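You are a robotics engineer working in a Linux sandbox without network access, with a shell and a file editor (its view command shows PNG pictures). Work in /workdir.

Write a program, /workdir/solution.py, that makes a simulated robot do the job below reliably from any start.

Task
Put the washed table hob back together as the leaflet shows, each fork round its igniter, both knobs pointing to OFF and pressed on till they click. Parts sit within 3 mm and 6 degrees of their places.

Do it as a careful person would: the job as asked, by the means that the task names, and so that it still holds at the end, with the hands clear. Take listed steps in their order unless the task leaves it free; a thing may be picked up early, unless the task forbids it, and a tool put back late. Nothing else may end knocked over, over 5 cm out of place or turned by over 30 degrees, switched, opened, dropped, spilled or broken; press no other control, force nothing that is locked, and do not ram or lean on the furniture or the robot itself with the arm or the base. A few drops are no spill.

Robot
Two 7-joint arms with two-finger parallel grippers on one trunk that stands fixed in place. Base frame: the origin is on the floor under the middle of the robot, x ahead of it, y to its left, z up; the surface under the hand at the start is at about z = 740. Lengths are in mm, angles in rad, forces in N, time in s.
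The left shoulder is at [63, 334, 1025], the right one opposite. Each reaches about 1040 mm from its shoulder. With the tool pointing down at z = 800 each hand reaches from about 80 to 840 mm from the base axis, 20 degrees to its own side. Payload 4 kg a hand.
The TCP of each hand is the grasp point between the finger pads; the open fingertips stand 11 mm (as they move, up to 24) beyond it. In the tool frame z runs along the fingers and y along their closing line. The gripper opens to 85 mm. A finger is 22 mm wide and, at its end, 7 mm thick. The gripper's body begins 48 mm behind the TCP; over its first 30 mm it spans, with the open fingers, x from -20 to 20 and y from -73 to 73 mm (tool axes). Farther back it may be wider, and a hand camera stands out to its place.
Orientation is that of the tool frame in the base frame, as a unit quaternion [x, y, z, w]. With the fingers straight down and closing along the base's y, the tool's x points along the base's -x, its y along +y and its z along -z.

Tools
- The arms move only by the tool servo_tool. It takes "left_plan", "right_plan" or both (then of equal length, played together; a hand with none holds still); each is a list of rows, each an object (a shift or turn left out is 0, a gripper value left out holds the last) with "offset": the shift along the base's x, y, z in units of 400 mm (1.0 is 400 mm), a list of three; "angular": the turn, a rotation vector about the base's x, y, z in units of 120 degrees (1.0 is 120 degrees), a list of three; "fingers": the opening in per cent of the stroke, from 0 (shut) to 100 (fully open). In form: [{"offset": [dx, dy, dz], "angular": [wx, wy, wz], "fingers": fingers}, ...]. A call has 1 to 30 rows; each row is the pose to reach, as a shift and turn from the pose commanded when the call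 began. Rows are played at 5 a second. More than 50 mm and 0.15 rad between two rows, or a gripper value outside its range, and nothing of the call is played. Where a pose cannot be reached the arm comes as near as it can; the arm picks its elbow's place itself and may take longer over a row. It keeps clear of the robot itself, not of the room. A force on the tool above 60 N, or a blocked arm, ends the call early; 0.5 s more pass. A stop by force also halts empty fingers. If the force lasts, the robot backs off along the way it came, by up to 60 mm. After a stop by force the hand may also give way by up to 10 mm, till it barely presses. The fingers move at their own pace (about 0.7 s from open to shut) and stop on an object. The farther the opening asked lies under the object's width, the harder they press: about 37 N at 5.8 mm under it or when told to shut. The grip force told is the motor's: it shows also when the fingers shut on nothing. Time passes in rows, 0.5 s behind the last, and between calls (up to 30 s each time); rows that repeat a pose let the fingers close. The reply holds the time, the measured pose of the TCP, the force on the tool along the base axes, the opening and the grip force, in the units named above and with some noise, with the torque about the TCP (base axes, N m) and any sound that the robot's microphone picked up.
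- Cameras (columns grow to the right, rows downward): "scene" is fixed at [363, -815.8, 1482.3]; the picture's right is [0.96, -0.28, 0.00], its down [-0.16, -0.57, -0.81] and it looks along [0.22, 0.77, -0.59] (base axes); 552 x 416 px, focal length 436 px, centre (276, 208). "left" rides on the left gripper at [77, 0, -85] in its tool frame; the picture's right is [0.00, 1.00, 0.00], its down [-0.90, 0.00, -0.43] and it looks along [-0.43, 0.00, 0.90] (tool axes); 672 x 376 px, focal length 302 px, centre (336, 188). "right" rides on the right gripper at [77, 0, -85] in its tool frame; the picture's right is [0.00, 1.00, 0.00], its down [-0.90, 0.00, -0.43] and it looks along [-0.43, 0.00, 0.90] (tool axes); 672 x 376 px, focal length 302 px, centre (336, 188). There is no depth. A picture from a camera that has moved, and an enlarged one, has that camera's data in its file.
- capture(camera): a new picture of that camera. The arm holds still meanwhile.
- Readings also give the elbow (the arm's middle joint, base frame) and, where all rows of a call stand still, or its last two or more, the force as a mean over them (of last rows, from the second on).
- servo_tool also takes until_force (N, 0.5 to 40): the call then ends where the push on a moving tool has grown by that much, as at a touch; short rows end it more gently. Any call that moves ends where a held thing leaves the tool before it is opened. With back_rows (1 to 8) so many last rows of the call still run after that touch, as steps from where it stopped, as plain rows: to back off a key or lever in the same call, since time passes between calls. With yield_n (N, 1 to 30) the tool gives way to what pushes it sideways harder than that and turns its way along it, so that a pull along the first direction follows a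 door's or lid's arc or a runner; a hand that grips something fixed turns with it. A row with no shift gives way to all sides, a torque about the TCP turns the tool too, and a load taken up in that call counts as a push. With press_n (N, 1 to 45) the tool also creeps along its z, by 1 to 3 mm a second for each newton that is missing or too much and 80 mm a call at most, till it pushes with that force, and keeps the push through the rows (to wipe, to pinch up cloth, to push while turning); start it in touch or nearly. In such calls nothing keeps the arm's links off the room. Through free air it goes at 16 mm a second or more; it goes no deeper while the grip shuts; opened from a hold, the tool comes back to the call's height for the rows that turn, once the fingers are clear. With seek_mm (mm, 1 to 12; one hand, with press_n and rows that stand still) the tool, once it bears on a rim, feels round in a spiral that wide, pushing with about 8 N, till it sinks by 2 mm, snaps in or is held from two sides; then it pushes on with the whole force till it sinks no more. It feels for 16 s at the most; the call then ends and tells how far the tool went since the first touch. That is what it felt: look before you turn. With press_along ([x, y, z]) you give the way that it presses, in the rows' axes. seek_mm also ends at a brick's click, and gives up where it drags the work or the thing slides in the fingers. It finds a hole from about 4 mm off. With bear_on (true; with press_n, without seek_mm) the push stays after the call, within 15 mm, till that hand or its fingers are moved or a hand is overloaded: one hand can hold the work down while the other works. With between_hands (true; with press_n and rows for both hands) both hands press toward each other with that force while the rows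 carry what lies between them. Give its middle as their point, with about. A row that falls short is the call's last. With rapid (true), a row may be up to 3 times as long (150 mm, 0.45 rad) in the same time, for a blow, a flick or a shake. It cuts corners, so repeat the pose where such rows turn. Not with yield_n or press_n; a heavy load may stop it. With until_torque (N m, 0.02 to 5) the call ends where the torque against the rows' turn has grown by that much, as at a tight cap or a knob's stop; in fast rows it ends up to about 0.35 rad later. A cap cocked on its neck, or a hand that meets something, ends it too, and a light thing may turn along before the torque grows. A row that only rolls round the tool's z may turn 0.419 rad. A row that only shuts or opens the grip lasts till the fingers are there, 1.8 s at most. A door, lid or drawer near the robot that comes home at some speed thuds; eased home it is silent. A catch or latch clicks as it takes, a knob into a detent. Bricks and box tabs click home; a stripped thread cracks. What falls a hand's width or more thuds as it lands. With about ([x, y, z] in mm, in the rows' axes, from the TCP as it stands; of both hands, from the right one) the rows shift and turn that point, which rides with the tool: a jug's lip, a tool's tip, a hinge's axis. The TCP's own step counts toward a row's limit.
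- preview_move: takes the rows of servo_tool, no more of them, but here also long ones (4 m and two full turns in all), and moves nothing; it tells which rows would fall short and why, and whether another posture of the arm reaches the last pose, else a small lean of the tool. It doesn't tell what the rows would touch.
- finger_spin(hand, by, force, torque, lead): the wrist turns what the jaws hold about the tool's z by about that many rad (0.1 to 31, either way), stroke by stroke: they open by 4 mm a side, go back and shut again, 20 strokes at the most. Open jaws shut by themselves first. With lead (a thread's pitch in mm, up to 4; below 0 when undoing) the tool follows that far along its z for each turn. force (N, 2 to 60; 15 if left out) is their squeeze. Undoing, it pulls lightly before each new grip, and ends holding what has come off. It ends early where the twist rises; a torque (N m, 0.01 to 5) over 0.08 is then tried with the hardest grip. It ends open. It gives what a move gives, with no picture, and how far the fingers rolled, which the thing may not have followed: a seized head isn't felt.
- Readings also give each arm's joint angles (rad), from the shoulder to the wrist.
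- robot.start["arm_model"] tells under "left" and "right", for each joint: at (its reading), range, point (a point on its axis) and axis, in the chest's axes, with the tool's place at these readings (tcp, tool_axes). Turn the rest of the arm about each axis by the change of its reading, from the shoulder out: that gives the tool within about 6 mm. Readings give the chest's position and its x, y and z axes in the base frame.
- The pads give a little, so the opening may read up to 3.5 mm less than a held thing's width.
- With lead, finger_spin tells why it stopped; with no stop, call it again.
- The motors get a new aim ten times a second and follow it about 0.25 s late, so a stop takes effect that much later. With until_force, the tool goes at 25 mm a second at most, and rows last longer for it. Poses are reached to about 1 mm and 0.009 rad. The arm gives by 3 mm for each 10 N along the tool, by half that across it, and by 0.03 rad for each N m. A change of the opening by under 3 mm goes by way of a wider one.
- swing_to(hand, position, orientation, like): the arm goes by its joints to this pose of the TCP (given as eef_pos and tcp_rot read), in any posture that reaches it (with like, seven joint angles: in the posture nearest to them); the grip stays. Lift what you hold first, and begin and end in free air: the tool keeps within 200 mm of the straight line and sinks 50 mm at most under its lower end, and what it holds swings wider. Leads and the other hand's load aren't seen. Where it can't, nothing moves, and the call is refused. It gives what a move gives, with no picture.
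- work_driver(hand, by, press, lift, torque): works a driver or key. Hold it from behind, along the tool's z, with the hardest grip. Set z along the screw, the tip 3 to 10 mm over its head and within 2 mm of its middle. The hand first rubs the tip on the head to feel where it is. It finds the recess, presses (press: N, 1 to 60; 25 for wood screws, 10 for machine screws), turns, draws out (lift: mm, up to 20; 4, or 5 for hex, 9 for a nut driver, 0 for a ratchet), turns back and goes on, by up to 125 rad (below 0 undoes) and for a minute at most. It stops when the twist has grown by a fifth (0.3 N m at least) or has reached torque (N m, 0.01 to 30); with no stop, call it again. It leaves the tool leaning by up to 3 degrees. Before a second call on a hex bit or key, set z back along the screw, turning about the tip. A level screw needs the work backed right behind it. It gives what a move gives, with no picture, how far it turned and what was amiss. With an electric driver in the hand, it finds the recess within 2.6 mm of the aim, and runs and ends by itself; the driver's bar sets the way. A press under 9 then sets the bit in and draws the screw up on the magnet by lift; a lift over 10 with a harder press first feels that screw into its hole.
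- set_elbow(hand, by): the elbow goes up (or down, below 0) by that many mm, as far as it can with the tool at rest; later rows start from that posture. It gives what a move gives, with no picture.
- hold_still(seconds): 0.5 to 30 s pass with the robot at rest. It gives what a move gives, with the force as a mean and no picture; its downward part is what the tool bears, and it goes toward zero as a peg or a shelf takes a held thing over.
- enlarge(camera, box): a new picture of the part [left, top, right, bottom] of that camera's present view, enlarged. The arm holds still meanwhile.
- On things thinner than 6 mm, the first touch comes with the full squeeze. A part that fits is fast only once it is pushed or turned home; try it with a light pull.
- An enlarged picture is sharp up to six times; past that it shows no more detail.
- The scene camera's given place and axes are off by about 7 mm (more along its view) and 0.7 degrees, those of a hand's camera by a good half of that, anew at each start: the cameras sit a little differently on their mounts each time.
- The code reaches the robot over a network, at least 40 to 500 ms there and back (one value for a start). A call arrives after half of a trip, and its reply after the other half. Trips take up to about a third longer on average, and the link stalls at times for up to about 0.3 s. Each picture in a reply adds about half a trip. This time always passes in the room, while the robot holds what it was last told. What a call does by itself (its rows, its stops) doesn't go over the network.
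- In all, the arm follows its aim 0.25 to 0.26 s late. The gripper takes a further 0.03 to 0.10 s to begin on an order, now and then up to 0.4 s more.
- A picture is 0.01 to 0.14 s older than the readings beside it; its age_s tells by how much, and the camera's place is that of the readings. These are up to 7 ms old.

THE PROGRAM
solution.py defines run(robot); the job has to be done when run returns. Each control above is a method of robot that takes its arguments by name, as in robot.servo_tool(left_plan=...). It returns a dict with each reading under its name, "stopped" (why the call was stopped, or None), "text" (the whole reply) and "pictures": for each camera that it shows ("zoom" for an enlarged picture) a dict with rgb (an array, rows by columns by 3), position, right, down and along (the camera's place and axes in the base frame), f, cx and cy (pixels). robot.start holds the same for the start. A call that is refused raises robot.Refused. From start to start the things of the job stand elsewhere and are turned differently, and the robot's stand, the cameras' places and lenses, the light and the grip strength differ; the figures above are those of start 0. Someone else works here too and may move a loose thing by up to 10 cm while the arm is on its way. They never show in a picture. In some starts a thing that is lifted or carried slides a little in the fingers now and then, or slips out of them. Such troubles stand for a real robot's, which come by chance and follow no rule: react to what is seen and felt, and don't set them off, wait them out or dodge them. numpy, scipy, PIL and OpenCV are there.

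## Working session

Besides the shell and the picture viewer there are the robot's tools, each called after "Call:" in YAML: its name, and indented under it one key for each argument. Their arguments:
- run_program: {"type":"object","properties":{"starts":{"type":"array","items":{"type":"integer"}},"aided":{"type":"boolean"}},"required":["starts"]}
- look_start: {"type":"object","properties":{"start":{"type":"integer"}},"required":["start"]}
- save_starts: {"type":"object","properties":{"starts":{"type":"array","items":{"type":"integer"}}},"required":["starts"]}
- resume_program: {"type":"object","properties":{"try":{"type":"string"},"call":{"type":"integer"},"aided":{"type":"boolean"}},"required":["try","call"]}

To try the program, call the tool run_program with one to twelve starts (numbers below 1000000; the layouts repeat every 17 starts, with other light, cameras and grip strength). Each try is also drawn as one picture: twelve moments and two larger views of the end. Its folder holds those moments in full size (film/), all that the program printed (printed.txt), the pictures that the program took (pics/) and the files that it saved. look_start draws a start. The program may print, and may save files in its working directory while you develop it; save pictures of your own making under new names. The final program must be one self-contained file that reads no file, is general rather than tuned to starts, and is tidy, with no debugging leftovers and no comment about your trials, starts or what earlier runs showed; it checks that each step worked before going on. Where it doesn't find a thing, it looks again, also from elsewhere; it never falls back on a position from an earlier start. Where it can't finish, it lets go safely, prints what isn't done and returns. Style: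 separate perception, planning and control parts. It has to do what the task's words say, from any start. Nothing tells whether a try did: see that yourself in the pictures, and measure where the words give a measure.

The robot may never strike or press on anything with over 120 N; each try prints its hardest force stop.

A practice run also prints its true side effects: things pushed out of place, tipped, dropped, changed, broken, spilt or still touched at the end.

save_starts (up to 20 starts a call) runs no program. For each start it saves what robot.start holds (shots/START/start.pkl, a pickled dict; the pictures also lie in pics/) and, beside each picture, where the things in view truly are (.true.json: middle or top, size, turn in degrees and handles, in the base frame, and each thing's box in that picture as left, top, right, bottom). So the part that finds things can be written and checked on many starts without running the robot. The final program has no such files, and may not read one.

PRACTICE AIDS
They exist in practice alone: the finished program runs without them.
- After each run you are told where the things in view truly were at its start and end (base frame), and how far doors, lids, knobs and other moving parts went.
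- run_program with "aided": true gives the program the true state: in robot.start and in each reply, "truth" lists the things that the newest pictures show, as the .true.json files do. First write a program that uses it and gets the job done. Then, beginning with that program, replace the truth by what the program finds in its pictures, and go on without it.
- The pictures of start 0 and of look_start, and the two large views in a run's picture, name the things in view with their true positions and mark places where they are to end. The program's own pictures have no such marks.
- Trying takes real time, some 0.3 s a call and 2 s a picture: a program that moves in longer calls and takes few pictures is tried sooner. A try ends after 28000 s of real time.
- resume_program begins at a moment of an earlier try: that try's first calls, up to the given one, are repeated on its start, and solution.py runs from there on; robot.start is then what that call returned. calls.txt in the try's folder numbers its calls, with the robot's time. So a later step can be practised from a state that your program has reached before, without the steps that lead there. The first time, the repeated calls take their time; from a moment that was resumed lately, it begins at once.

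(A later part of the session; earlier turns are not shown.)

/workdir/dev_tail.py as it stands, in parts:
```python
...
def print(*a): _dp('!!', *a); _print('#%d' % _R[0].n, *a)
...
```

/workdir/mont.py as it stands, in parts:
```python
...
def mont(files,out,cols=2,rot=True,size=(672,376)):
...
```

Call:
run_program:
  starts: [99,100,101,102,103,104,105,106,107,108,109,110]

```text
start 99: the program ran to its end; ended at 579 s after 323 calls; force stops 0; side effects: none; picture: runs/040_start99/film.png
truly, at the start (base frame, mm): table hob middle [658.0, 77.0, 780.0], turned 93.0 degrees; drip pan middle [454.0, 437.0, 745.0], turned 98.0 degrees; large burner head middle [430.0, 289.0, 751.0], turned -75.0 degrees; large flame ring middle [406.0, -120.0, 745.0], turned 176.0 degrees; large flame cover middle [376.0, 42.0, 747.0], turned -147.0 degrees; pan support middle [742.0, 406.0, 770.0], turned 5.0 degrees; drip pan middle [385.0, -354.0, 745.0], turned 22.0 degrees; small burner head middle [545.0, -273.0, 751.0], turned -88.0 degrees; small flame ring middle [433.0, 144.0, 745.0], turned -4.0 degrees; small flame cover middle [311.0, -116.0, 747.0], turned -11.0 degrees; pan support middle [715.0, -297.0, 770.0], turned 112.0 degrees; hob knob middle [291.0, 163.0, 754.0], turned -91.0 degrees; hob knob middle [459.0, -38.0, 754.0], turned 125.0 degrees
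truly, at the end (base frame, mm): table hob middle [658.0, 77.0, 780.0], turned 93.0 degrees; drip pan middle [635.0, 178.0, 795.0], turned 39.0 degrees; large burner head middle [651.0, -25.0, 808.0], turned 93.0 degrees; large flame ring middle [647.0, -25.0, 821.0], turned 168.0 degrees; large flame cover middle [646.0, -25.0, 828.0], turned -174.0 degrees; pan support middle [634.0, 179.0, 820.0], turned -87.0 degrees; drip pan middle [646.0, -25.0, 795.0], turned 22.0 degrees; small burner head middle [643.0, 179.0, 808.0], turned 93.0 degrees; small flame cover middle [634.0, 179.0, 828.0], turned 52.0 degrees; pan support middle [646.0, -25.0, 820.0], turned -177.0 degrees; hob knob middle [762.0, 43.0, 806.0], turned 93.0 degrees; hob knob middle [758.0, 123.0, 806.0], turned 93.0 degrees
drip pan: the fingers are 0.2 mm apart instead of 4.2
small flame ring: stopped in row 8 (left hand): the held thing left the tool; the commanded pose is now the measured one
The hob is put together.

start 100: the program ran to its end; ended at 420 s after 257 calls; force stops 0; side effects: none; picture: runs/040_start100/film.png
truly, at the start (base frame, mm): table hob middle [696.0, 108.0, 780.0], turned -87.0 degrees; drip pan middle [547.0, 542.0, 745.0], turned 45.0 degrees; large burner head middle [359.0, 349.0, 751.0], turned -173.0 degrees; large flame ring middle [340.0, 265.0, 745.0], turned -177.0 degrees; large flame cover middle [470.0, 242.0, 747.0], turned -110.0 degrees; pan support middle [791.0, 469.0, 770.0], turned -160.0 degrees; drip pan middle [451.0, -280.0, 745.0], turned -61.0 degrees; small burner head middle [422.0, -116.0, 751.0], turned -134.0 degrees; small flame ring middle [444.0, 128.0, 745.0], turned -135.0 degrees; small flame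 cover middle [360.0, 57.0, 747.0], turned -69.0 degrees; pan support middle [805.0, -253.0, 770.0], turned -166.0 degrees; hob knob middle [465.0, 336.0, 754.0], turned -58.0 degrees; hob knob middle [640.0, -186.0, 754.0], turned 1.0 degrees
truly, at the end (base frame, mm): table hob middle [696.0, 108.0, 780.0], turned -87.0 degrees; drip pan middle [708.0, 211.0, 795.0], turned 19.0 degrees; large burner head middle [702.0, 210.0, 808.0], turned -86.0 degrees; large flame ring middle [709.0, 210.0, 821.0], turned -177.0 degrees; large flame cover middle [709.0, 210.0, 828.0], turned -121.0 degrees; pan support middle [708.0, 211.0, 820.0], turned -176.0 degrees; drip pan middle [722.0, 7.0, 795.0], turned -53.0 degrees; small burner head middle [712.0, 6.0, 808.0], turned -87.0 degrees; small flame ring middle [721.0, 6.0, 821.0], turned -176.0 degrees; small flame cover middle [721.0, 7.0, 828.0], turned -6.0 degrees; pan support middle [721.0, 6.0, 820.0], turned -87.0 degrees; hob knob middle [592.0, 141.0, 806.0], turned -86.0 degrees
The hob is put together.

start 101: the program ran to its end; ended at 518 s after 298 calls; force stops 0; side effects: none; picture: runs/040_start101/film.png
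truly, at the start (base frame, mm): table hob middle [687.0, 267.0, 780.0], turned -88.0 degrees; drip pan middle [531.0, 669.0, 745.0], turned -175.0 degrees; large burner head middle [485.0, 471.0, 751.0], turned -107.0 degrees; large flame ring middle [442.0, 126.0, 745.0], turned -85.0 degrees; large flame cover middle [332.0, 174.0, 747.0], turned -177.0 degrees; pan support middle [747.0, 714.0, 770.0], turned 112.0 degrees; drip pan middle [527.0, -232.0, 745.0], turned 2.0 degrees; small burner head middle [409.0, 24.0, 751.0], turned 13.0 degrees; small flame ring middle [375.0, 311.0, 745.0], turned -32.0 degrees; small flame cover middle [460.0, 243.0, 747.0], turned 115.0 degrees; pan support middle [878.0, -123.0, 770.0], turned 8.0 degrees; hob knob middle [826.0, 530.0, 754.0], turned 49.0 degrees; hob knob middle [657.0, -37.0, 754.0], turned 142.0 degrees
truly, at the end (base frame, mm): table hob middle [687.0, 267.0, 780.0], turned -88.0 degrees; drip pan middle [702.0, 370.0, 795.0], turned 141.0 degrees; large burner head middle [696.0, 369.0, 808.0], turned -88.0 degrees; large flame ring middle [701.0, 370.0, 821.0], turned -57.0 degrees; large flame cover middle [702.0, 370.0, 828.0], turned -145.0 degrees; pan support middle [702.0, 370.0, 820.0], turned 93.0 degrees; drip pan middle [708.0, 166.0, 795.0], turned 4.0 degrees; small burner head middle [700.0, 166.0, 808.0], turned -88.0 degrees; small flame ring middle [709.0, 166.0, 821.0], turned -58.0 degrees; small flame cover middle [709.0, 166.0, 828.0], turned 117.0 degrees; pan support middle [708.0, 166.0, 820.0], turned 2.0 degrees; hob knob middle [584.0, 303.0, 806.0], turned -88.0 degrees; hob knob middle [587.0, 223.0, 806.0], turned -88.0 degrees
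drip pan: the fingers are 0.2 mm apart instead of 4.2
The hob is put together.

start 102: the program ran to its end; ended at 433 s after 266 calls; force stops 0; side effects: none; picture: runs/040_start102/film.png
truly, at the start (base frame, mm): table hob middle [728.0, 141.0, 780.0], turned -94.0 degrees; drip pan middle [565.0, 579.0, 745.0], turned -157.0 degrees; large burner head middle [494.0, 402.0, 751.0], turned -83.0 degrees; large flame ring middle [355.0, 360.0, 745.0], turned -172.0 degrees; large flame cover middle [431.0, 127.0, 747.0], turned -37.0 degrees; pan support middle [826.0, 529.0, 770.0], turned 48.0 degrees; drip pan middle [432.0, -182.0, 745.0], turned -132.0 degrees; small burner head middle [499.0, 280.0, 751.0], turned -137.0 degrees; small flame ring middle [503.0, 28.0, 745.0], turned -157.0 degrees; small flame cover middle [363.0, 233.0, 747.0], turned -115.0 degrees; pan support middle [846.0, -251.0, 770.0], turned 23.0 degrees; hob knob middle [349.0, 496.0, 754.0], turned 102.0 degrees; hob knob middle [692.0, -148.0, 754.0], turned -65.0 degrees
truly, at the end (base frame, mm): table hob middle [728.0, 141.0, 780.0], turned -94.0 degrees; drip pan middle [754.0, 241.0, 795.0], turned 168.0 degrees; large burner head middle [749.0, 241.0, 808.0], turned -94.0 degrees; large flame ring middle [755.0, 241.0, 821.0], turned 56.0 degrees; large flame cover middle [754.0, 240.0, 828.0], turned -27.0 degrees; pan support middle [754.0, 241.0, 820.0], turned -5.0 degrees; drip pan middle [739.0, 38.0, 795.0], turned -151.0 degrees; small burner head middle [730.0, 38.0, 808.0], turned -95.0 degrees; small flame cover middle [738.0, 38.0, 828.0], turned -29.0 degrees; pan support middle [739.0, 37.0, 820.0], turned 86.0 degrees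; hob knob middle [629.0, 188.0, 806.0], turned -94.0 degrees; hob knob middle [623.0, 108.0, 806.0], turned -94.0 degrees
The hob is put together.

start 103: the program ran to its end; ended at 677 s after 368 calls; force stops 0; side effects: none; picture: runs/040_start103/film.png
truly, at the start (base frame, mm): table hob middle [718.0, 32.0, 780.0], turned 82.0 degrees; drip pan middle [520.0, 469.0, 745.0], turned -14.0 degrees; large burner head middle [392.0, 264.0, 751.0], turned 154.0 degrees; large flame ring middle [571.0, 320.0, 745.0], turned -117.0 degrees; large flame cover middle [397.0, 166.0, 747.0], turned -98.0 degrees; pan support middle [754.0, 436.0, 770.0], turned -48.0 degrees; drip pan middle [473.0, -303.0, 745.0], turned -109.0 degrees; small burner head middle [479.0, -145.0, 751.0], turned 25.0 degrees; small flame ring middle [373.0, -6.0, 745.0], turned -74.0 degrees; small flame cover middle [434.0, 80.0, 747.0], turned 42.0 degrees; pan support middle [806.0, -372.0, 770.0], turned 116.0 degrees; hob knob middle [513.0, 171.0, 754.0], turned 106.0 degrees; hob knob middle [462.0, -2.0, 754.0], turned 172.0 degrees
truly, at the end (base frame, mm): table hob middle [718.0, 32.0, 780.0], turned 82.0 degrees; drip pan middle [714.0, 135.0, 795.0], turned -50.0 degrees; large burner head middle [691.0, -67.0, 808.0], turned 82.0 degrees; large flame ring middle [685.0, -66.0, 821.0], turned -159.0 degrees; large flame cover middle [685.0, -66.0, 828.0], turned 179.0 degrees; pan support middle [715.0, 135.0, 820.0], turned -98.0 degrees; drip pan middle [685.0, -66.0, 795.0], turned -87.0 degrees; small burner head middle [724.0, 134.0, 808.0], turned 81.0 degrees; small flame cover middle [716.0, 136.0, 828.0], turned 63.0 degrees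; pan support middle [685.0, -67.0, 820.0], turned 171.0 degrees; hob knob middle [813.0, -23.0, 806.0], turned 82.0 degrees; hob knob middle [825.0, 56.0, 806.0], turned 82.0 degrees
overturned small burner head: the other hand did not get hold of it
small burner head: it has slid too far in the fingers
The hob is put together.

start 104: the program ran to its end; ended at 566 s after 312 calls; force stops 0; side effects: none; picture: runs/040_start104/film.png
truly, at the start (base frame, mm): table hob middle [707.0, 103.0, 780.0], turned -95.0 degrees; drip pan middle [484.0, 552.0, 745.0], turned -16.0 degrees; large burner head middle [399.0, 273.0, 751.0], turned 113.0 degrees; large flame ring middle [356.0, 122.0, 745.0], turned 89.0 degrees; large flame cover middle [475.0, 136.0, 747.0], turned 81.0 degrees; pan support middle [787.0, 485.0, 770.0], turned 70.0 degrees; drip pan middle [490.0, -344.0, 745.0], turned -137.0 degrees; small burner head middle [483.0, 8.0, 751.0], turned -83.0 degrees; small flame ring middle [552.0, -168.0, 745.0], turned -50.0 degrees; small flame cover middle [381.0, -142.0, 747.0], turned -86.0 degrees; pan support middle [728.0, -296.0, 770.0], turned 89.0 degrees; hob knob middle [557.0, 362.0, 754.0], turned 64.0 degrees; hob knob middle [342.0, 45.0, 754.0], turned 41.0 degrees
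truly, at the end (base frame, mm): table hob middle [707.0, 103.0, 780.0], turned -95.0 degrees; drip pan middle [734.0, 203.0, 795.0], turned -68.0 degrees; large burner head middle [727.0, 203.0, 808.0], turned -95.0 degrees; large flame ring middle [733.0, 203.0, 821.0], turned 175.0 degrees; large flame cover middle [733.0, 203.0, 828.0], turned 91.0 degrees; pan support middle [733.0, 203.0, 820.0], turned -5.0 degrees; drip pan middle [716.0, 0.0, 795.0], turned -128.0 degrees; small burner head middle [708.0, 0.0, 808.0], turned -95.0 degrees; small flame cover middle [717.0, -1.0, 828.0], turned -46.0 degrees; pan support middle [716.0, 0.0, 820.0], turned 85.0 degrees; hob knob middle [608.0, 151.0, 806.0], turned -95.0 degrees; hob knob middle [602.0, 71.0, 806.0], turned -95.0 degrees
small flame ring: the fingers are 0.2 mm apart instead of 46.0
The hob is put together.

start 105: the program ran to its end; ended at 470 s after 268 calls; force stops 0; side effects: none; picture: runs/040_start105/film.png
truly, at the start (base frame, mm): table hob middle [702.0, 163.0, 780.0], turned -88.0 degrees; drip pan middle [497.0, 605.0, 745.0], turned 104.0 degrees; large burner head middle [420.0, 450.0, 751.0], turned 118.0 degrees; large flame ring middle [347.0, 246.0, 745.0], turned 158.0 degrees; large flame cover middle [443.0, 103.0, 747.0], turned 110.0 degrees; pan support middle [776.0, 566.0, 770.0], turned -22.0 degrees; drip pan middle [496.0, -313.0, 745.0], turned 102.0 degrees; small burner head middle [391.0, -44.0, 751.0], turned 62.0 degrees; small flame ring middle [513.0, 9.0, 745.0], turned 62.0 degrees; small flame cover middle [489.0, 303.0, 747.0], turned 101.0 degrees; pan support middle [858.0, -200.0, 770.0], turned -172.0 degrees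; hob knob middle [605.0, 408.0, 754.0], turned 85.0 degrees; hob knob middle [484.0, -96.0, 754.0], turned -135.0 degrees
truly, at the end (base frame, mm): table hob middle [702.0, 163.0, 780.0], turned -88.0 degrees; drip pan middle [716.0, 266.0, 795.0], turned 60.0 degrees; large burner head middle [711.0, 266.0, 808.0], turned -89.0 degrees; large flame ring middle [717.0, 266.0, 821.0], turned 152.0 degrees; large flame cover middle [717.0, 267.0, 828.0], turned 97.0 degrees; pan support middle [716.0, 267.0, 820.0], turned 2.0 degrees; drip pan middle [723.0, 62.0, 795.0], turned 122.0 degrees; small burner head middle [715.0, 62.0, 808.0], turned -89.0 degrees; small flame cover middle [724.0, 61.0, 828.0], turned 103.0 degrees; pan support middle [723.0, 63.0, 820.0], turned -178.0 degrees; hob knob middle [601.0, 120.0, 806.0], turned -88.0 degrees; hob knob middle [598.0, 200.0, 806.0], turned -88.0 degrees
The hob is put together.

start 106: the program ran to its end; ended at 500 s after 279 calls; force stops 0; side effects: none; picture: runs/040_start106/film.png
truly, at the start (base frame, mm): table hob middle [708.0, 69.0, 780.0], turned -90.0 degrees; drip pan middle [490.0, 479.0, 745.0], turned -40.0 degrees; large burner head middle [485.0, 163.0, 751.0], turned 113.0 degrees; large flame ring middle [355.0, 75.0, 745.0], turned -82.0 degrees; large flame cover middle [492.0, 42.0, 747.0], turned -65.0 degrees; pan support middle [757.0, 534.0, 770.0], turned 80.0 degrees; drip pan middle [442.0, -299.0, 745.0], turned -9.0 degrees; small burner head middle [429.0, -141.0, 751.0], turned 75.0 degrees; small flame ring middle [378.0, -6.0, 745.0], turned -7.0 degrees; small flame cover middle [507.0, 292.0, 747.0], turned -48.0 degrees; pan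 support middle [760.0, -292.0, 770.0], turned 116.0 degrees; hob knob middle [703.0, 334.0, 754.0], turned -120.0 degrees; hob knob middle [592.0, -184.0, 754.0], turned -146.0 degrees
truly, at the end (base frame, mm): table hob middle [708.0, 69.0, 780.0], turned -90.0 degrees; drip pan middle [726.0, 172.0, 795.0], turned -67.0 degrees; large burner head middle [720.0, 171.0, 808.0], turned -90.0 degrees; large flame ring middle [726.0, 172.0, 821.0], turned -45.0 degrees; large flame cover middle [727.0, 171.0, 828.0], turned -50.0 degrees; pan support middle [727.0, 172.0, 820.0], turned 0.0 degrees; drip pan middle [725.0, -31.0, 795.0], turned -11.0 degrees; small burner head middle [717.0, -32.0, 808.0], turned -90.0 degrees; small flame cover middle [727.0, -33.0, 828.0], turned -123.0 degrees; pan support middle [725.0, -33.0, 820.0], turned 180.0 degrees; hob knob middle [606.0, 109.0, 806.0], turned -90.0 degrees; hob knob middle [606.0, 29.0, 806.0], turned -90.0 degrees
The hob is put together.

start 107: the program ran to its end; ended at 534 s after 310 calls; force stops 0; side effects: none; picture: runs/040_start107/film.png
truly, at the start (base frame, mm): table hob middle [663.0, 117.0, 780.0], turned -87.0 degrees; drip pan middle [480.0, 490.0, 745.0], turned -180.0 degrees; large burner head middle [361.0, 276.0, 751.0], turned -81.0 degrees; large flame ring middle [452.0, 290.0, 745.0], turned -75.0 degrees; large flame cover middle [428.0, 151.0, 747.0], turned -119.0 degrees; pan support middle [699.0, 534.0, 770.0], turned -42.0 degrees; drip pan middle [404.0, -320.0, 745.0], turned 51.0 degrees; small burner head middle [428.0, 18.0, 751.0], turned -37.0 degrees; small flame ring middle [732.0, -159.0, 745.0], turned -52.0 degrees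; small flame cover middle [450.0, -141.0, 747.0], turned -76.0 degrees; pan support middle [762.0, -323.0, 770.0], turned -83.0 degrees; hob knob middle [330.0, 200.0, 754.0], turned 6.0 degrees; hob knob middle [341.0, 96.0, 754.0], turned -111.0 degrees
truly, at the end (base frame, mm): table hob middle [663.0, 117.0, 780.0], turned -87.0 degrees; drip pan middle [676.0, 221.0, 795.0], turned 153.0 degrees; large burner head middle [670.0, 219.0, 808.0], turned -87.0 degrees; large flame ring middle [676.0, 220.0, 821.0], turned 108.0 degrees; large flame cover middle [676.0, 220.0, 828.0], turned -102.0 degrees; pan support middle [677.0, 221.0, 820.0], turned -87.0 degrees; drip pan middle [685.0, 16.0, 795.0], turned 55.0 degrees; small burner head middle [676.0, 16.0, 808.0], turned -88.0 degrees; small flame ring middle [685.0, 16.0, 821.0], turned -37.0 degrees; small flame cover middle [685.0, 17.0, 828.0], turned -58.0 degrees; pan support middle [686.0, 16.0, 820.0], turned 2.0 degrees; hob knob middle [559.0, 153.0, 806.0], turned -87.0 degrees; hob knob middle [563.0, 73.0, 806.0], turned -87.0 degrees
large flame ring: stopped in row 11 (left hand): the held thing left the tool; the commanded pose is now the measured one
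The hob is put together.

start 108: the program ran to its end; ended at 604 s after 361 calls; force stops 0; side effects: none; picture: runs/040_start108/film.png
truly, at the start (base frame, mm): table hob middle [634.0, 94.0, 780.0], turned -94.0 degrees; drip pan middle [518.0, 514.0, 745.0], turned -91.0 degrees; large burner head middle [353.0, 367.0, 751.0], turned -125.0 degrees; large flame ring middle [388.0, 200.0, 745.0], turned -59.0 degrees; large flame cover middle [287.0, 83.0, 747.0], turned -169.0 degrees; pan support middle [702.0, 433.0, 770.0], turned 90.0 degrees; drip pan middle [380.0, -195.0, 745.0], turned 92.0 degrees; small burner head middle [439.0, 4.0, 751.0], turned 169.0 degrees; small flame ring middle [389.0, 115.0, 745.0], turned -1.0 degrees; small flame cover middle [346.0, -44.0, 747.0], turned -88.0 degrees; pan support middle [833.0, -261.0, 770.0], turned -77.0 degrees; hob knob middle [440.0, 355.0, 754.0], turned 81.0 degrees; hob knob middle [592.0, -212.0, 754.0], turned -5.0 degrees
truly, at the end (base frame, mm): table hob middle [634.0, 94.0, 780.0], turned -94.0 degrees; drip pan middle [659.0, 195.0, 795.0], turned -126.0 degrees; large burner head middle [653.0, 195.0, 808.0], turned -95.0 degrees; large flame ring middle [658.0, 195.0, 821.0], turned -35.0 degrees; large flame cover middle [658.0, 195.0, 828.0], turned -97.0 degrees; pan support middle [658.0, 194.0, 820.0], turned 86.0 degrees; drip pan middle [645.0, -8.0, 795.0], turned 72.0 degrees; small burner head middle [636.0, -9.0, 808.0], turned -94.0 degrees; small flame ring middle [644.0, -9.0, 821.0], turned -43.0 degrees; small flame cover middle [645.0, -9.0, 828.0], turned -106.0 degrees; pan support middle [645.0, -8.0, 820.0], turned 86.0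 degrees; hob knob middle [529.0, 61.0, 806.0], turned -94.0 degrees; hob knob middle [534.0, 140.0, 806.0], turned -94.0 degrees
pan support: it has slid too far in the fingers
The hob is put together.

start 109: the program ran to its end; ended at 435 s after 254 calls; force stops 0; side effects: none; picture: runs/040_start109/film.png
truly, at the start (base frame, mm): table hob middle [693.0, 199.0, 780.0], turned -91.0 degrees; drip pan middle [467.0, 638.0, 745.0], turned 117.0 degrees; large burner head middle [473.0, 417.0, 751.0], turned -88.0 degrees; large flame ring middle [445.0, 211.0, 745.0], turned -71.0 degrees; large flame cover middle [479.0, 324.0, 747.0], turned -133.0 degrees; pan support middle [719.0, 634.0, 770.0], turned 108.0 degrees; drip pan middle [444.0, -139.0, 745.0], turned -76.0 degrees; small burner head middle [407.0, 84.0, 751.0], turned -134.0 degrees; small flame ring middle [498.0, 86.0, 745.0], turned -38.0 degrees; small flame cover middle [388.0, 357.0, 747.0], turned -117.0 degrees; pan support middle [844.0, -194.0, 770.0], turned 48.0 degrees; hob knob middle [613.0, 483.0, 754.0], turned 2.0 degrees; hob knob middle [634.0, -74.0, 754.0], turned -90.0 degrees
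truly, at the end (base frame, mm): table hob middle [693.0, 199.0, 780.0], turned -91.0 degrees; drip pan middle [712.0, 301.0, 795.0], turned 71.0 degrees; large burner head middle [707.0, 301.0, 808.0], turned -91.0 degrees; large flame ring middle [712.0, 301.0, 821.0], turned -57.0 degrees; large flame cover middle [712.0, 301.0, 828.0], turned -120.0 degrees; pan support middle [713.0, 302.0, 820.0], turned -1.0 degrees; drip pan middle [710.0, 97.0, 795.0], turned -34.0 degrees; small burner head middle [701.0, 97.0, 808.0], turned -91.0 degrees; small flame cover middle [710.0, 98.0, 828.0], turned -90.0 degrees; pan support middle [710.0, 97.0, 820.0], turned 89.0 degrees; hob knob middle [592.0, 240.0, 806.0], turned -91.0 degrees; hob knob middle [591.0, 160.0, 806.0], turned -90.0 degrees
The hob is put together.

start 110: the program ran to its end; ended at 583 s after 295 calls; force stops 0; side effects: none; picture: runs/040_start110/film.png
truly, at the start (base frame, mm): table hob middle [731.0, 221.0, 780.0], turned -83.0 degrees; drip pan middle [449.0, 652.0, 745.0], turned -110.0 degrees; large burner head middle [385.0, 443.0, 751.0], turned 80.0 degrees; large flame ring middle [516.0, 251.0, 745.0], turned 0.0 degrees; large flame cover middle [405.0, 311.0, 747.0], turned 42.0 degrees; pan support middle [755.0, 624.0, 770.0], turned -112.0 degrees; drip pan middle [438.0, -258.0, 745.0], turned -48.0 degrees; small burner head middle [356.0, 45.0, 751.0], turned -30.0 degrees; small flame ring middle [509.0, 74.0, 745.0], turned 18.0 degrees; small flame cover middle [516.0, -69.0, 747.0], turned 49.0 degrees; pan support middle [698.0, -174.0, 770.0], turned 160.0 degrees; hob knob middle [499.0, 370.0, 754.0], turned -48.0 degrees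; hob knob middle [372.0, 215.0, 754.0], turned 162.0 degrees
truly, at the end (base frame, mm): table hob middle [731.0, 221.0, 780.0], turned -83.0 degrees; drip pan middle [737.0, 325.0, 795.0], turned -147.0 degrees; large burner head middle [731.0, 323.0, 808.0], turned -82.0 degrees; large flame ring middle [737.0, 324.0, 821.0], turned 12.0 degrees; large flame cover middle [737.0, 324.0, 828.0], turned 79.0 degrees; pan support middle [737.0, 324.0, 820.0], turned -174.0 degrees; drip pan middle [762.0, 123.0, 795.0], turned -60.0 degrees; small burner head middle [754.0, 120.0, 808.0], turned -82.0 degrees; small flame ring middle [763.0, 121.0, 821.0], turned 32.0 degrees; small flame cover middle [764.0, 121.0, 828.0], turned 73.0 degrees; pan support middle [762.0, 122.0, 820.0], turned -173.0 degrees; hob knob middle [625.0, 248.0, 806.0], turned -83.0 degrees; hob knob middle [635.0, 169.0, 806.0], turned -83.0 degrees
pan support: it has slid too far in the fingers
The hob is put together.
```

```bash
cd /workdir && md5sum solution.py final_v5.py && wc -l solution.py && ls runs | tail -15 && ls runs/040_start100 runs/040_start100/film
```

```text
33be5afb9c84c5d7ca0f2b0e272476b8  solution.py
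33be5afb9c84c5d7ca0f2b0e272476b8  final_v5.py
1722 solution.py
038_start97
038_start98
039_start96
040_start100
040_start101
040_start102
040_start103
040_start104
040_start105
040_start106
040_start107
040_start108
040_start109
040_start110
040_start99
runs/040_start100:
calls.txt
film
film.png
pics
printed.txt
solution.py

runs/040_start100/film:
00_0s.png
01_24s.png
02_53s.png
03_83s.png
04_107s.png
05_128s.png
06_164s.png
07_196s.png
08_245s.png
09_304s.png
10_356s.png
11_420s.png
```

View /workdir/runs/040_start100/film.png

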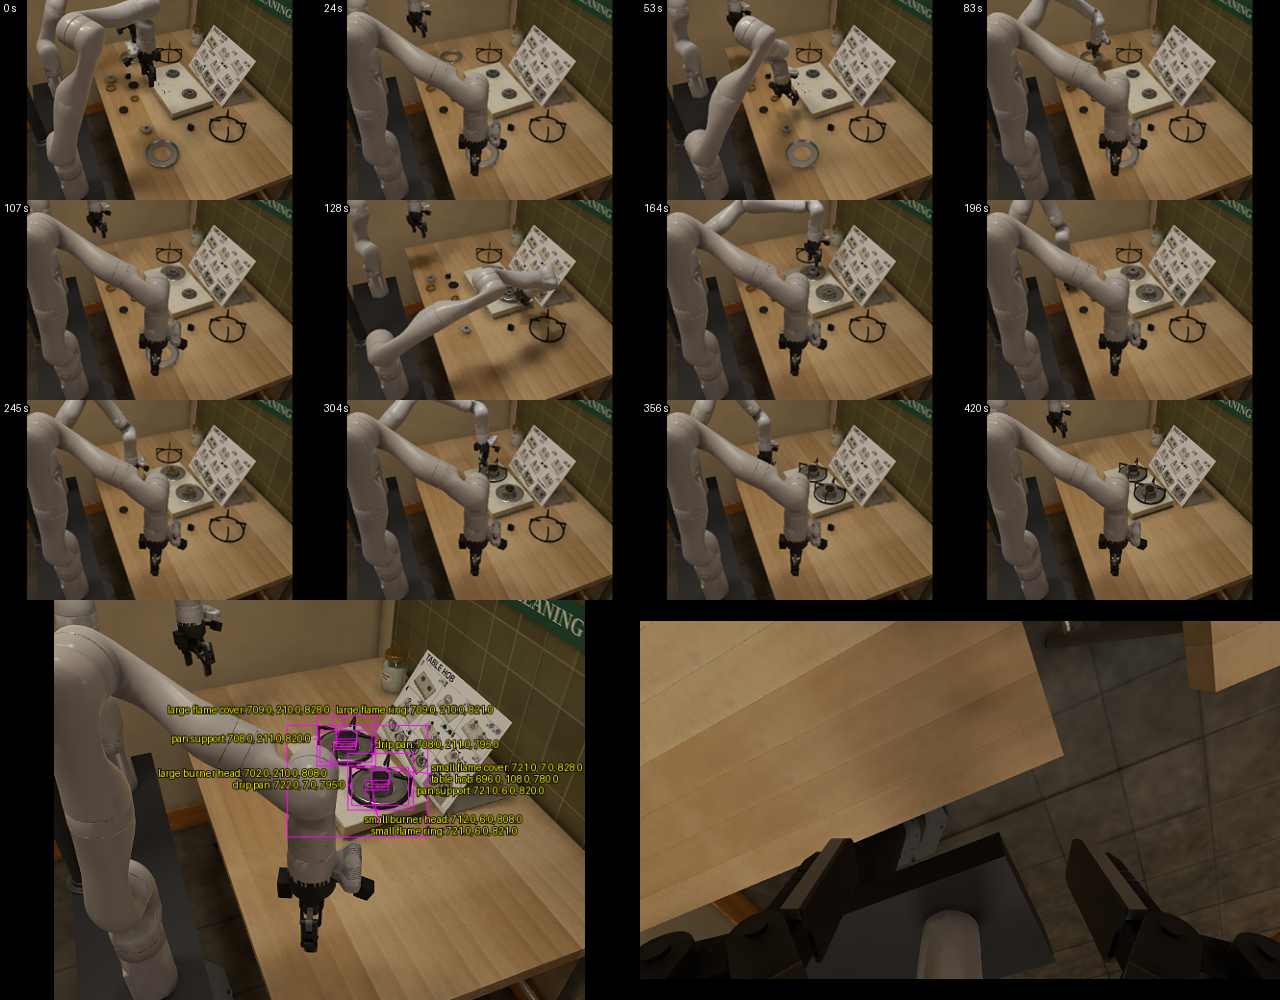

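```bash
cd /workdir && cat runs/040_start100/printed.txt; echo ------; cat runs/040_start103/printed.txt; echo -----; cat runs/040_start110/printed.txt; ls runs/040_start100/pics | tail -12
```

```text
The hob is put together.
------
overturned small burner head: the other hand did not get hold of it
small burner head: it has slid too far in the fingers
The hob is put together.
-----
pan support: it has slid too far in the fingers
The hob is put together.
283_right.json
283_right.png
285_right.json
285_right.png
287_right.json
287_right.png
289_right.json
289_right.png
291_right.json
291_right.png
293_right.json
293_right.png
```

```bash
cd /workdir && ls -t runs/040_start100/pics | sort | tail -60 | grep png; tail -40 runs/040_start100/calls.txt | cut -c1-170; cat mont.py
```

```text
167_left.png
175_left.png
179_left.png
182_left.png
185_left.png
192_left.png
197_left.png
200_left.png
202_left.png
210_left.png
215_left.png
218_left.png
222_right.png
230_right.png
234_right.png
238_right.png
242_left.png
250_left.png
257_left.png
262_right.png
269_right.png
277_right.png
279_right.png
281_right.png
283_right.png
285_right.png
287_right.png
289_right.png
291_right.png
293_right.png
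218 365.7 s servo_tool
219 366.9 s servo_tool
220 368.5 s servo_tool
221 368.5 s capture
222 372.0 s servo_tool
223 372.8 s swing_to
224 376.8 s servo_tool
225 376.9 s capture
226 378.0 s servo_tool
227 380.6 s servo_tool
228 383.0 s servo_tool
229 384.4 s servo_tool
230 385.8 s servo_tool
231 389.4 s servo_tool
232 389.5 s capture
233 390.7 s servo_tool
234 392.1 s servo_tool
235 395.3 s servo_tool
236 396.2 s servo_tool
237 397.4 s servo_tool
238 399.0 s servo_tool
239 399.1 s capture
240 401.5 s servo_tool
241 401.6 s capture
242 403.4 s servo_tool
243 403.5 s capture
244 405.6 s servo_tool
245 405.7 s capture
246 407.3 s servo_tool
247 407.4 s capture
248 409.5 s servo_tool
249 409.6 s capture
250 411.2 s servo_tool
251 411.2 s capture
252 412.9 s servo_tool
253 413.0 s capture
254 414.6 s servo_tool
255 414.7 s capture
256 418.4 s servo_tool
257 419.5 s swing_to
import cv2,glob,numpy as np,sys
def mont(files,out,cols=2,rot=True,size=(672,376)):
    im=[]
    for x in files:
        i=cv2.imread(x) if isinstance(x,str) else x
        if rot: i=cv2.rotate(i,cv2.ROTATE_180)
        s=min(size[0]/i.shape[1],size[1]/i.shape[0])
        i=cv2.resize(i,None,fx=s,fy=s,interpolation=cv2.INTER_CUBIC if s>1 else cv2.INTER_AREA)
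        c=np.zeros((size[1],size[0],3),np.uint8); c[:i.shape[0],:i.shape[1]]=i[:size[1],:size[0]]
        if isinstance(x,str): cv2.putText(c,x.split('/')[-1][:-4],(3,12),0,0.45,(0,255,255),1)
        im.append(c)
    while len(im)%cols: im.append(np.zeros_like(im[0]))
    cv2.imwrite(out,np.vstack([np.hstack(im[i:i+cols]) for i in range(0,len(im),cols)]))
if __name__=='__main__':
    f=sorted(glob.glob(sys.argv[1]))[int(sys.argv[2]):int(sys.argv[3])]
    mont(f,sys.argv[4],int(sys.argv[5]) if len(sys.argv)>5 else 2)
```

```bash
cd /workdir && python3 -c "
from mont import mont
import glob
f=sorted(glob.glob('runs/040_start100/pics/*.png'))[-10:]
mont(f,'m100.png',2,size=(600,336))
"
```

```text
(no output)
```

View /workdir/m100.png

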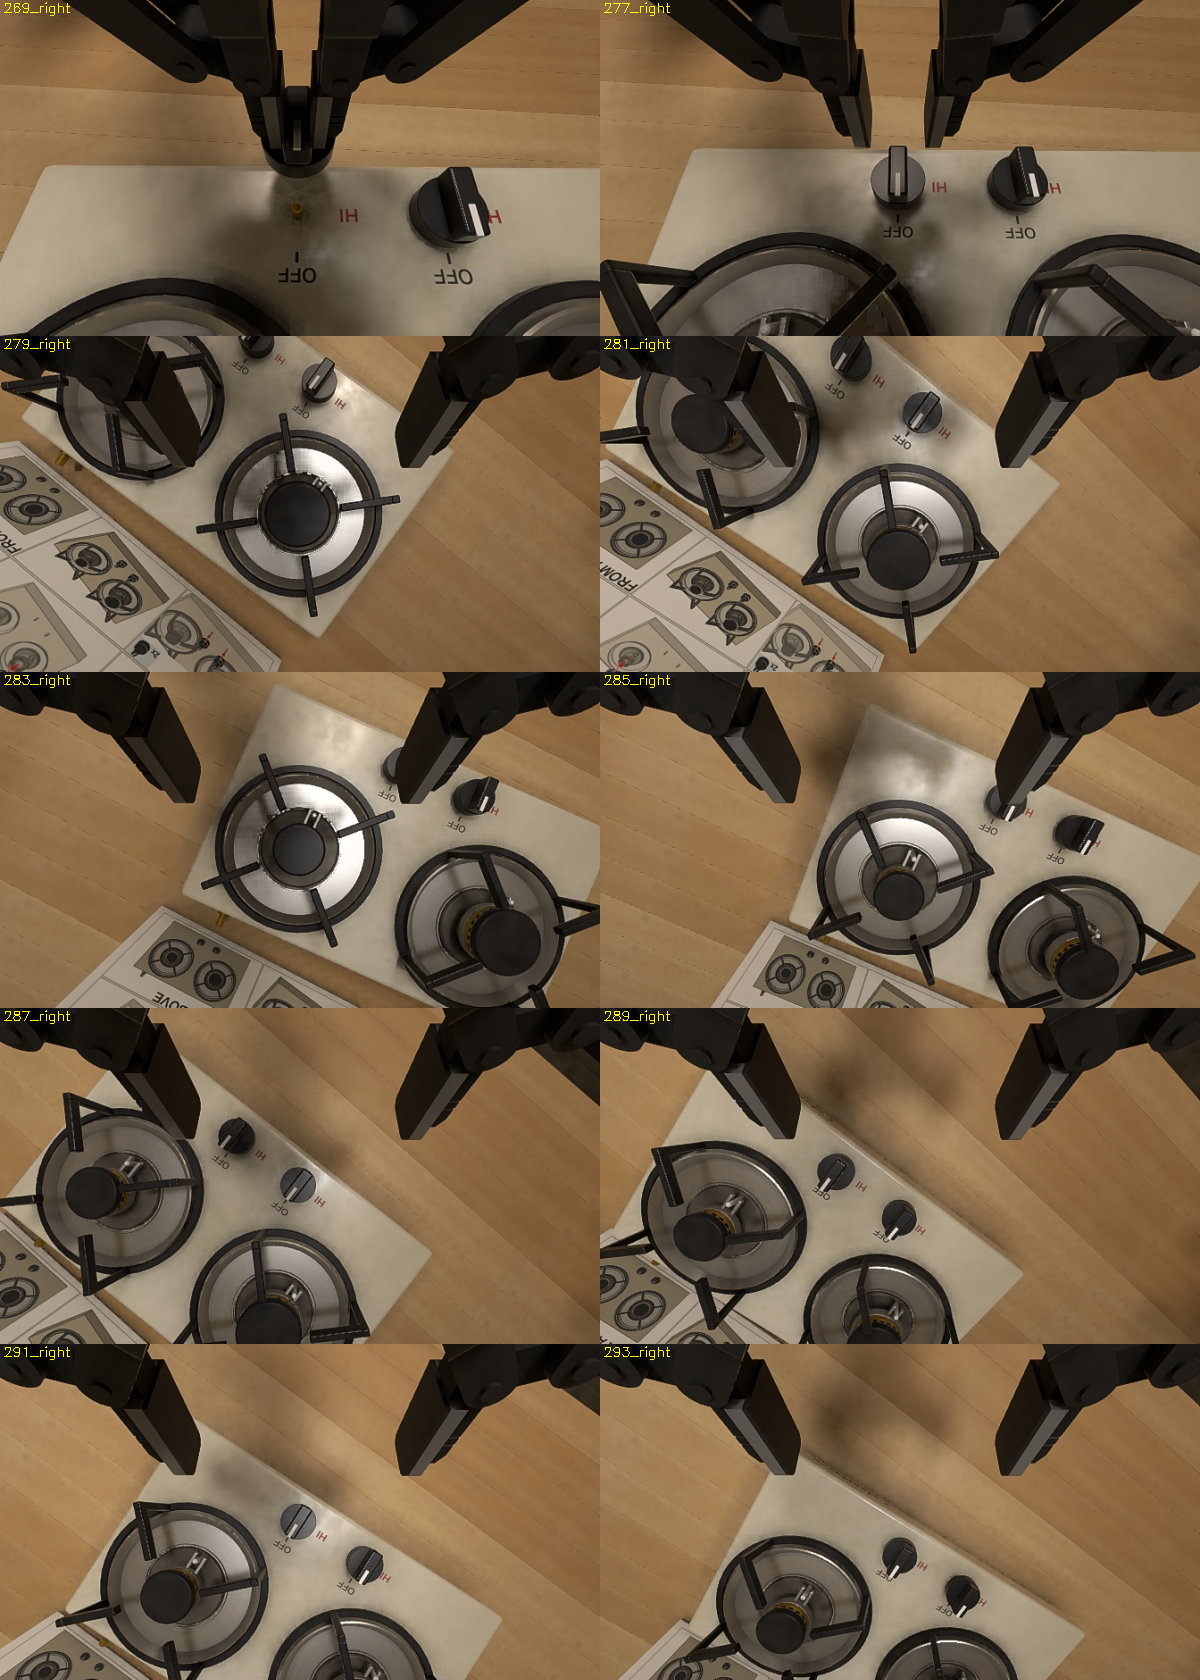

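```bash
cd /workdir && python3 -c "
from mont import mont
import glob
f=sorted(glob.glob('runs/040_start110/pics/*.png'))[-8:]
mont(f,'m110.png',2,size=(672,376))
print(len(glob.glob('runs/040_start103/pics/*.png')))
"; ls runs/040_start103/pics | grep png | tr '\n' ' '; cat runs/040_start103/calls.txt | awk '{print $1,$2,$4}' | sed -n 60,190p | tr '\n' ';'
```

```text
92
000_left.png 000_right.png 000_scene.png 011_left.png 013_left.png 018_right.png 021_right.png 024_right.png 026_right.png 030_right.png 033_right.png 039_left.png 041_left.png 045_left.png 048_left.png 051_left.png 060_left.png 065_left.png 068_left.png 071_left.png 079_left.png 084_left.png 089_left.png 094_right.png 102_right.png 107_right.png 110_right.png 115_left.png 125_left.png 148_left.png 150_left.png 158_left.png 166_left.png 168_left.png 172_right.png 174_right.png 177_right.png 179_right.png 181_right.png 185_left.png 193_left.png 198_left.png 210_left.png 212_left.png 214_left.png 219_right.png 221_right.png 223_right.png 225_right.png 227_right.png 231_left.png 239_left.png 244_left.png 248_left.png 250_left.png 257_left.png 263_left.png 266_left.png 268_left.png 275_left.png 280_left.png 283_left.png 287_right.png 295_right.png 299_right.png 302_right.png 306_left.png 314_left.png 318_left.png 321_left.png 325_right.png 333_right.png 337_right.png 340_right.png 345_left.png 352_left.png 356_left.png 359_left.png 364_right.png 371_right.png 379_right.png 383_left.png 390_left.png 398_left.png 400_left.png 402_left.png 404_left.png 406_left.png 408_left.png 410_left.png 412_left.png 414_left.png 60 125.5 servo_tool;61 125.7 capture;62 127.1 servo_tool;63 129.1 servo_tool;64 132.0 servo_tool;65 132.2 capture;66 133.3 servo_tool;67 134.4 servo_tool;68 135.9 servo_tool;69 136.1 capture;70 139.7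 servo_tool;71 140.6 swing_to;72 145.6 servo_tool;73 145.8 capture;74 147.1 servo_tool;75 149.5 servo_tool;76 152.0 servo_tool;77 153.5 servo_tool;78 155.0 servo_tool;79 158.9 servo_tool;80 159.0 capture;81 160.4 servo_tool;82 162.1 servo_tool;83 165.0 servo_tool;84 165.1 capture;85 167.2 servo_tool;86 168.9 servo_tool;87 169.0 capture;88 173.0 servo_tool;89 173.9 swing_to;90 179.2 servo_tool;91 179.4 capture;92 181.8 servo_tool;93 184.2 servo_tool;94 186.9 servo_tool;95 189.2 servo_tool;96 190.6 servo_tool;97 196.3 servo_tool;98 200.6 servo_tool;99 200.8 capture;100 205.8 servo_tool;101 209.1 servo_tool;102 211.1 servo_tool;103 212.5 servo_tool;104 217.4 servo_tool;105 218.7 servo_tool;106 223.0 servo_tool;107 228.1 servo_tool;108 229.1 servo_tool;109 231.0 servo_tool;110 234.1 servo_tool;111 235.3 servo_tool;112 237.0 servo_tool;113 238.3 servo_tool;114 239.4 swing_to;115 243.7 servo_tool;116 244.6 swing_to;117 248.5 servo_tool;118 248.6 capture;119 253.2 servo_tool;120 253.4 capture;121 255.5 servo_tool;122 258.0 servo_tool;123 260.7 servo_tool;124 262.1 servo_tool;125 263.6 servo_tool;126 265.1 servo_tool;127 265.2 capture;128 266.5 servo_tool;129 268.4 servo_tool;130 271.4 servo_tool;131 272.6 servo_tool;132 274.3 servo_tool;133 276.8 servo_tool;134 277.0 capture;135 278.6 servo_tool;136 278.8 capture;137 282.2 servo_tool;138 283.8 swing_to;139 287.7 servo_tool;140 287.8 capture;141 290.0 servo_tool;142 290.2 capture;143 291.9 servo_tool;144 292.1 capture;145 294.8 servo_tool;146 295.0 capture;147 296.8 servo_tool;148 296.9 capture;149 301.3 servo_tool;150 303.2 swing_to;151 307.3 servo_tool;152 307.5 capture;153 308.8 servo_tool;154 311.3 servo_tool;155 313.9 servo_tool;156 315.4 servo_tool;157 316.9 servo_tool;158 320.0 servo_tool;159 320.1 capture;160 321.4 servo_tool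;161 323.1 servo_tool;162 325.7 servo_tool;163 325.9 capture;164 327.4 servo_tool;165 330.1 servo_tool;166 331.2 servo_tool;167 332.7 servo_tool;168 335.5 servo_tool;169 336.8 servo_tool;170 338.4 servo_tool;171 342.1 servo_tool;172 343.1 swing_to;173 346.4 servo_tool;174 346.5 capture;175 350.4 servo_tool;176 350.6 capture;177 352.3 servo_tool;178 352.4 capture;179 355.8 servo_tool;180 357.4 swing_to;181 361.4 servo_tool;182 361.6 capture;183 363.8 servo_tool;184 364.0 capture;185 365.7 servo_tool;186 365.9 capture;187 368.6 servo_tool;188 368.8 capture;189 370.5 servo_tool;190 370.7 capture;
```

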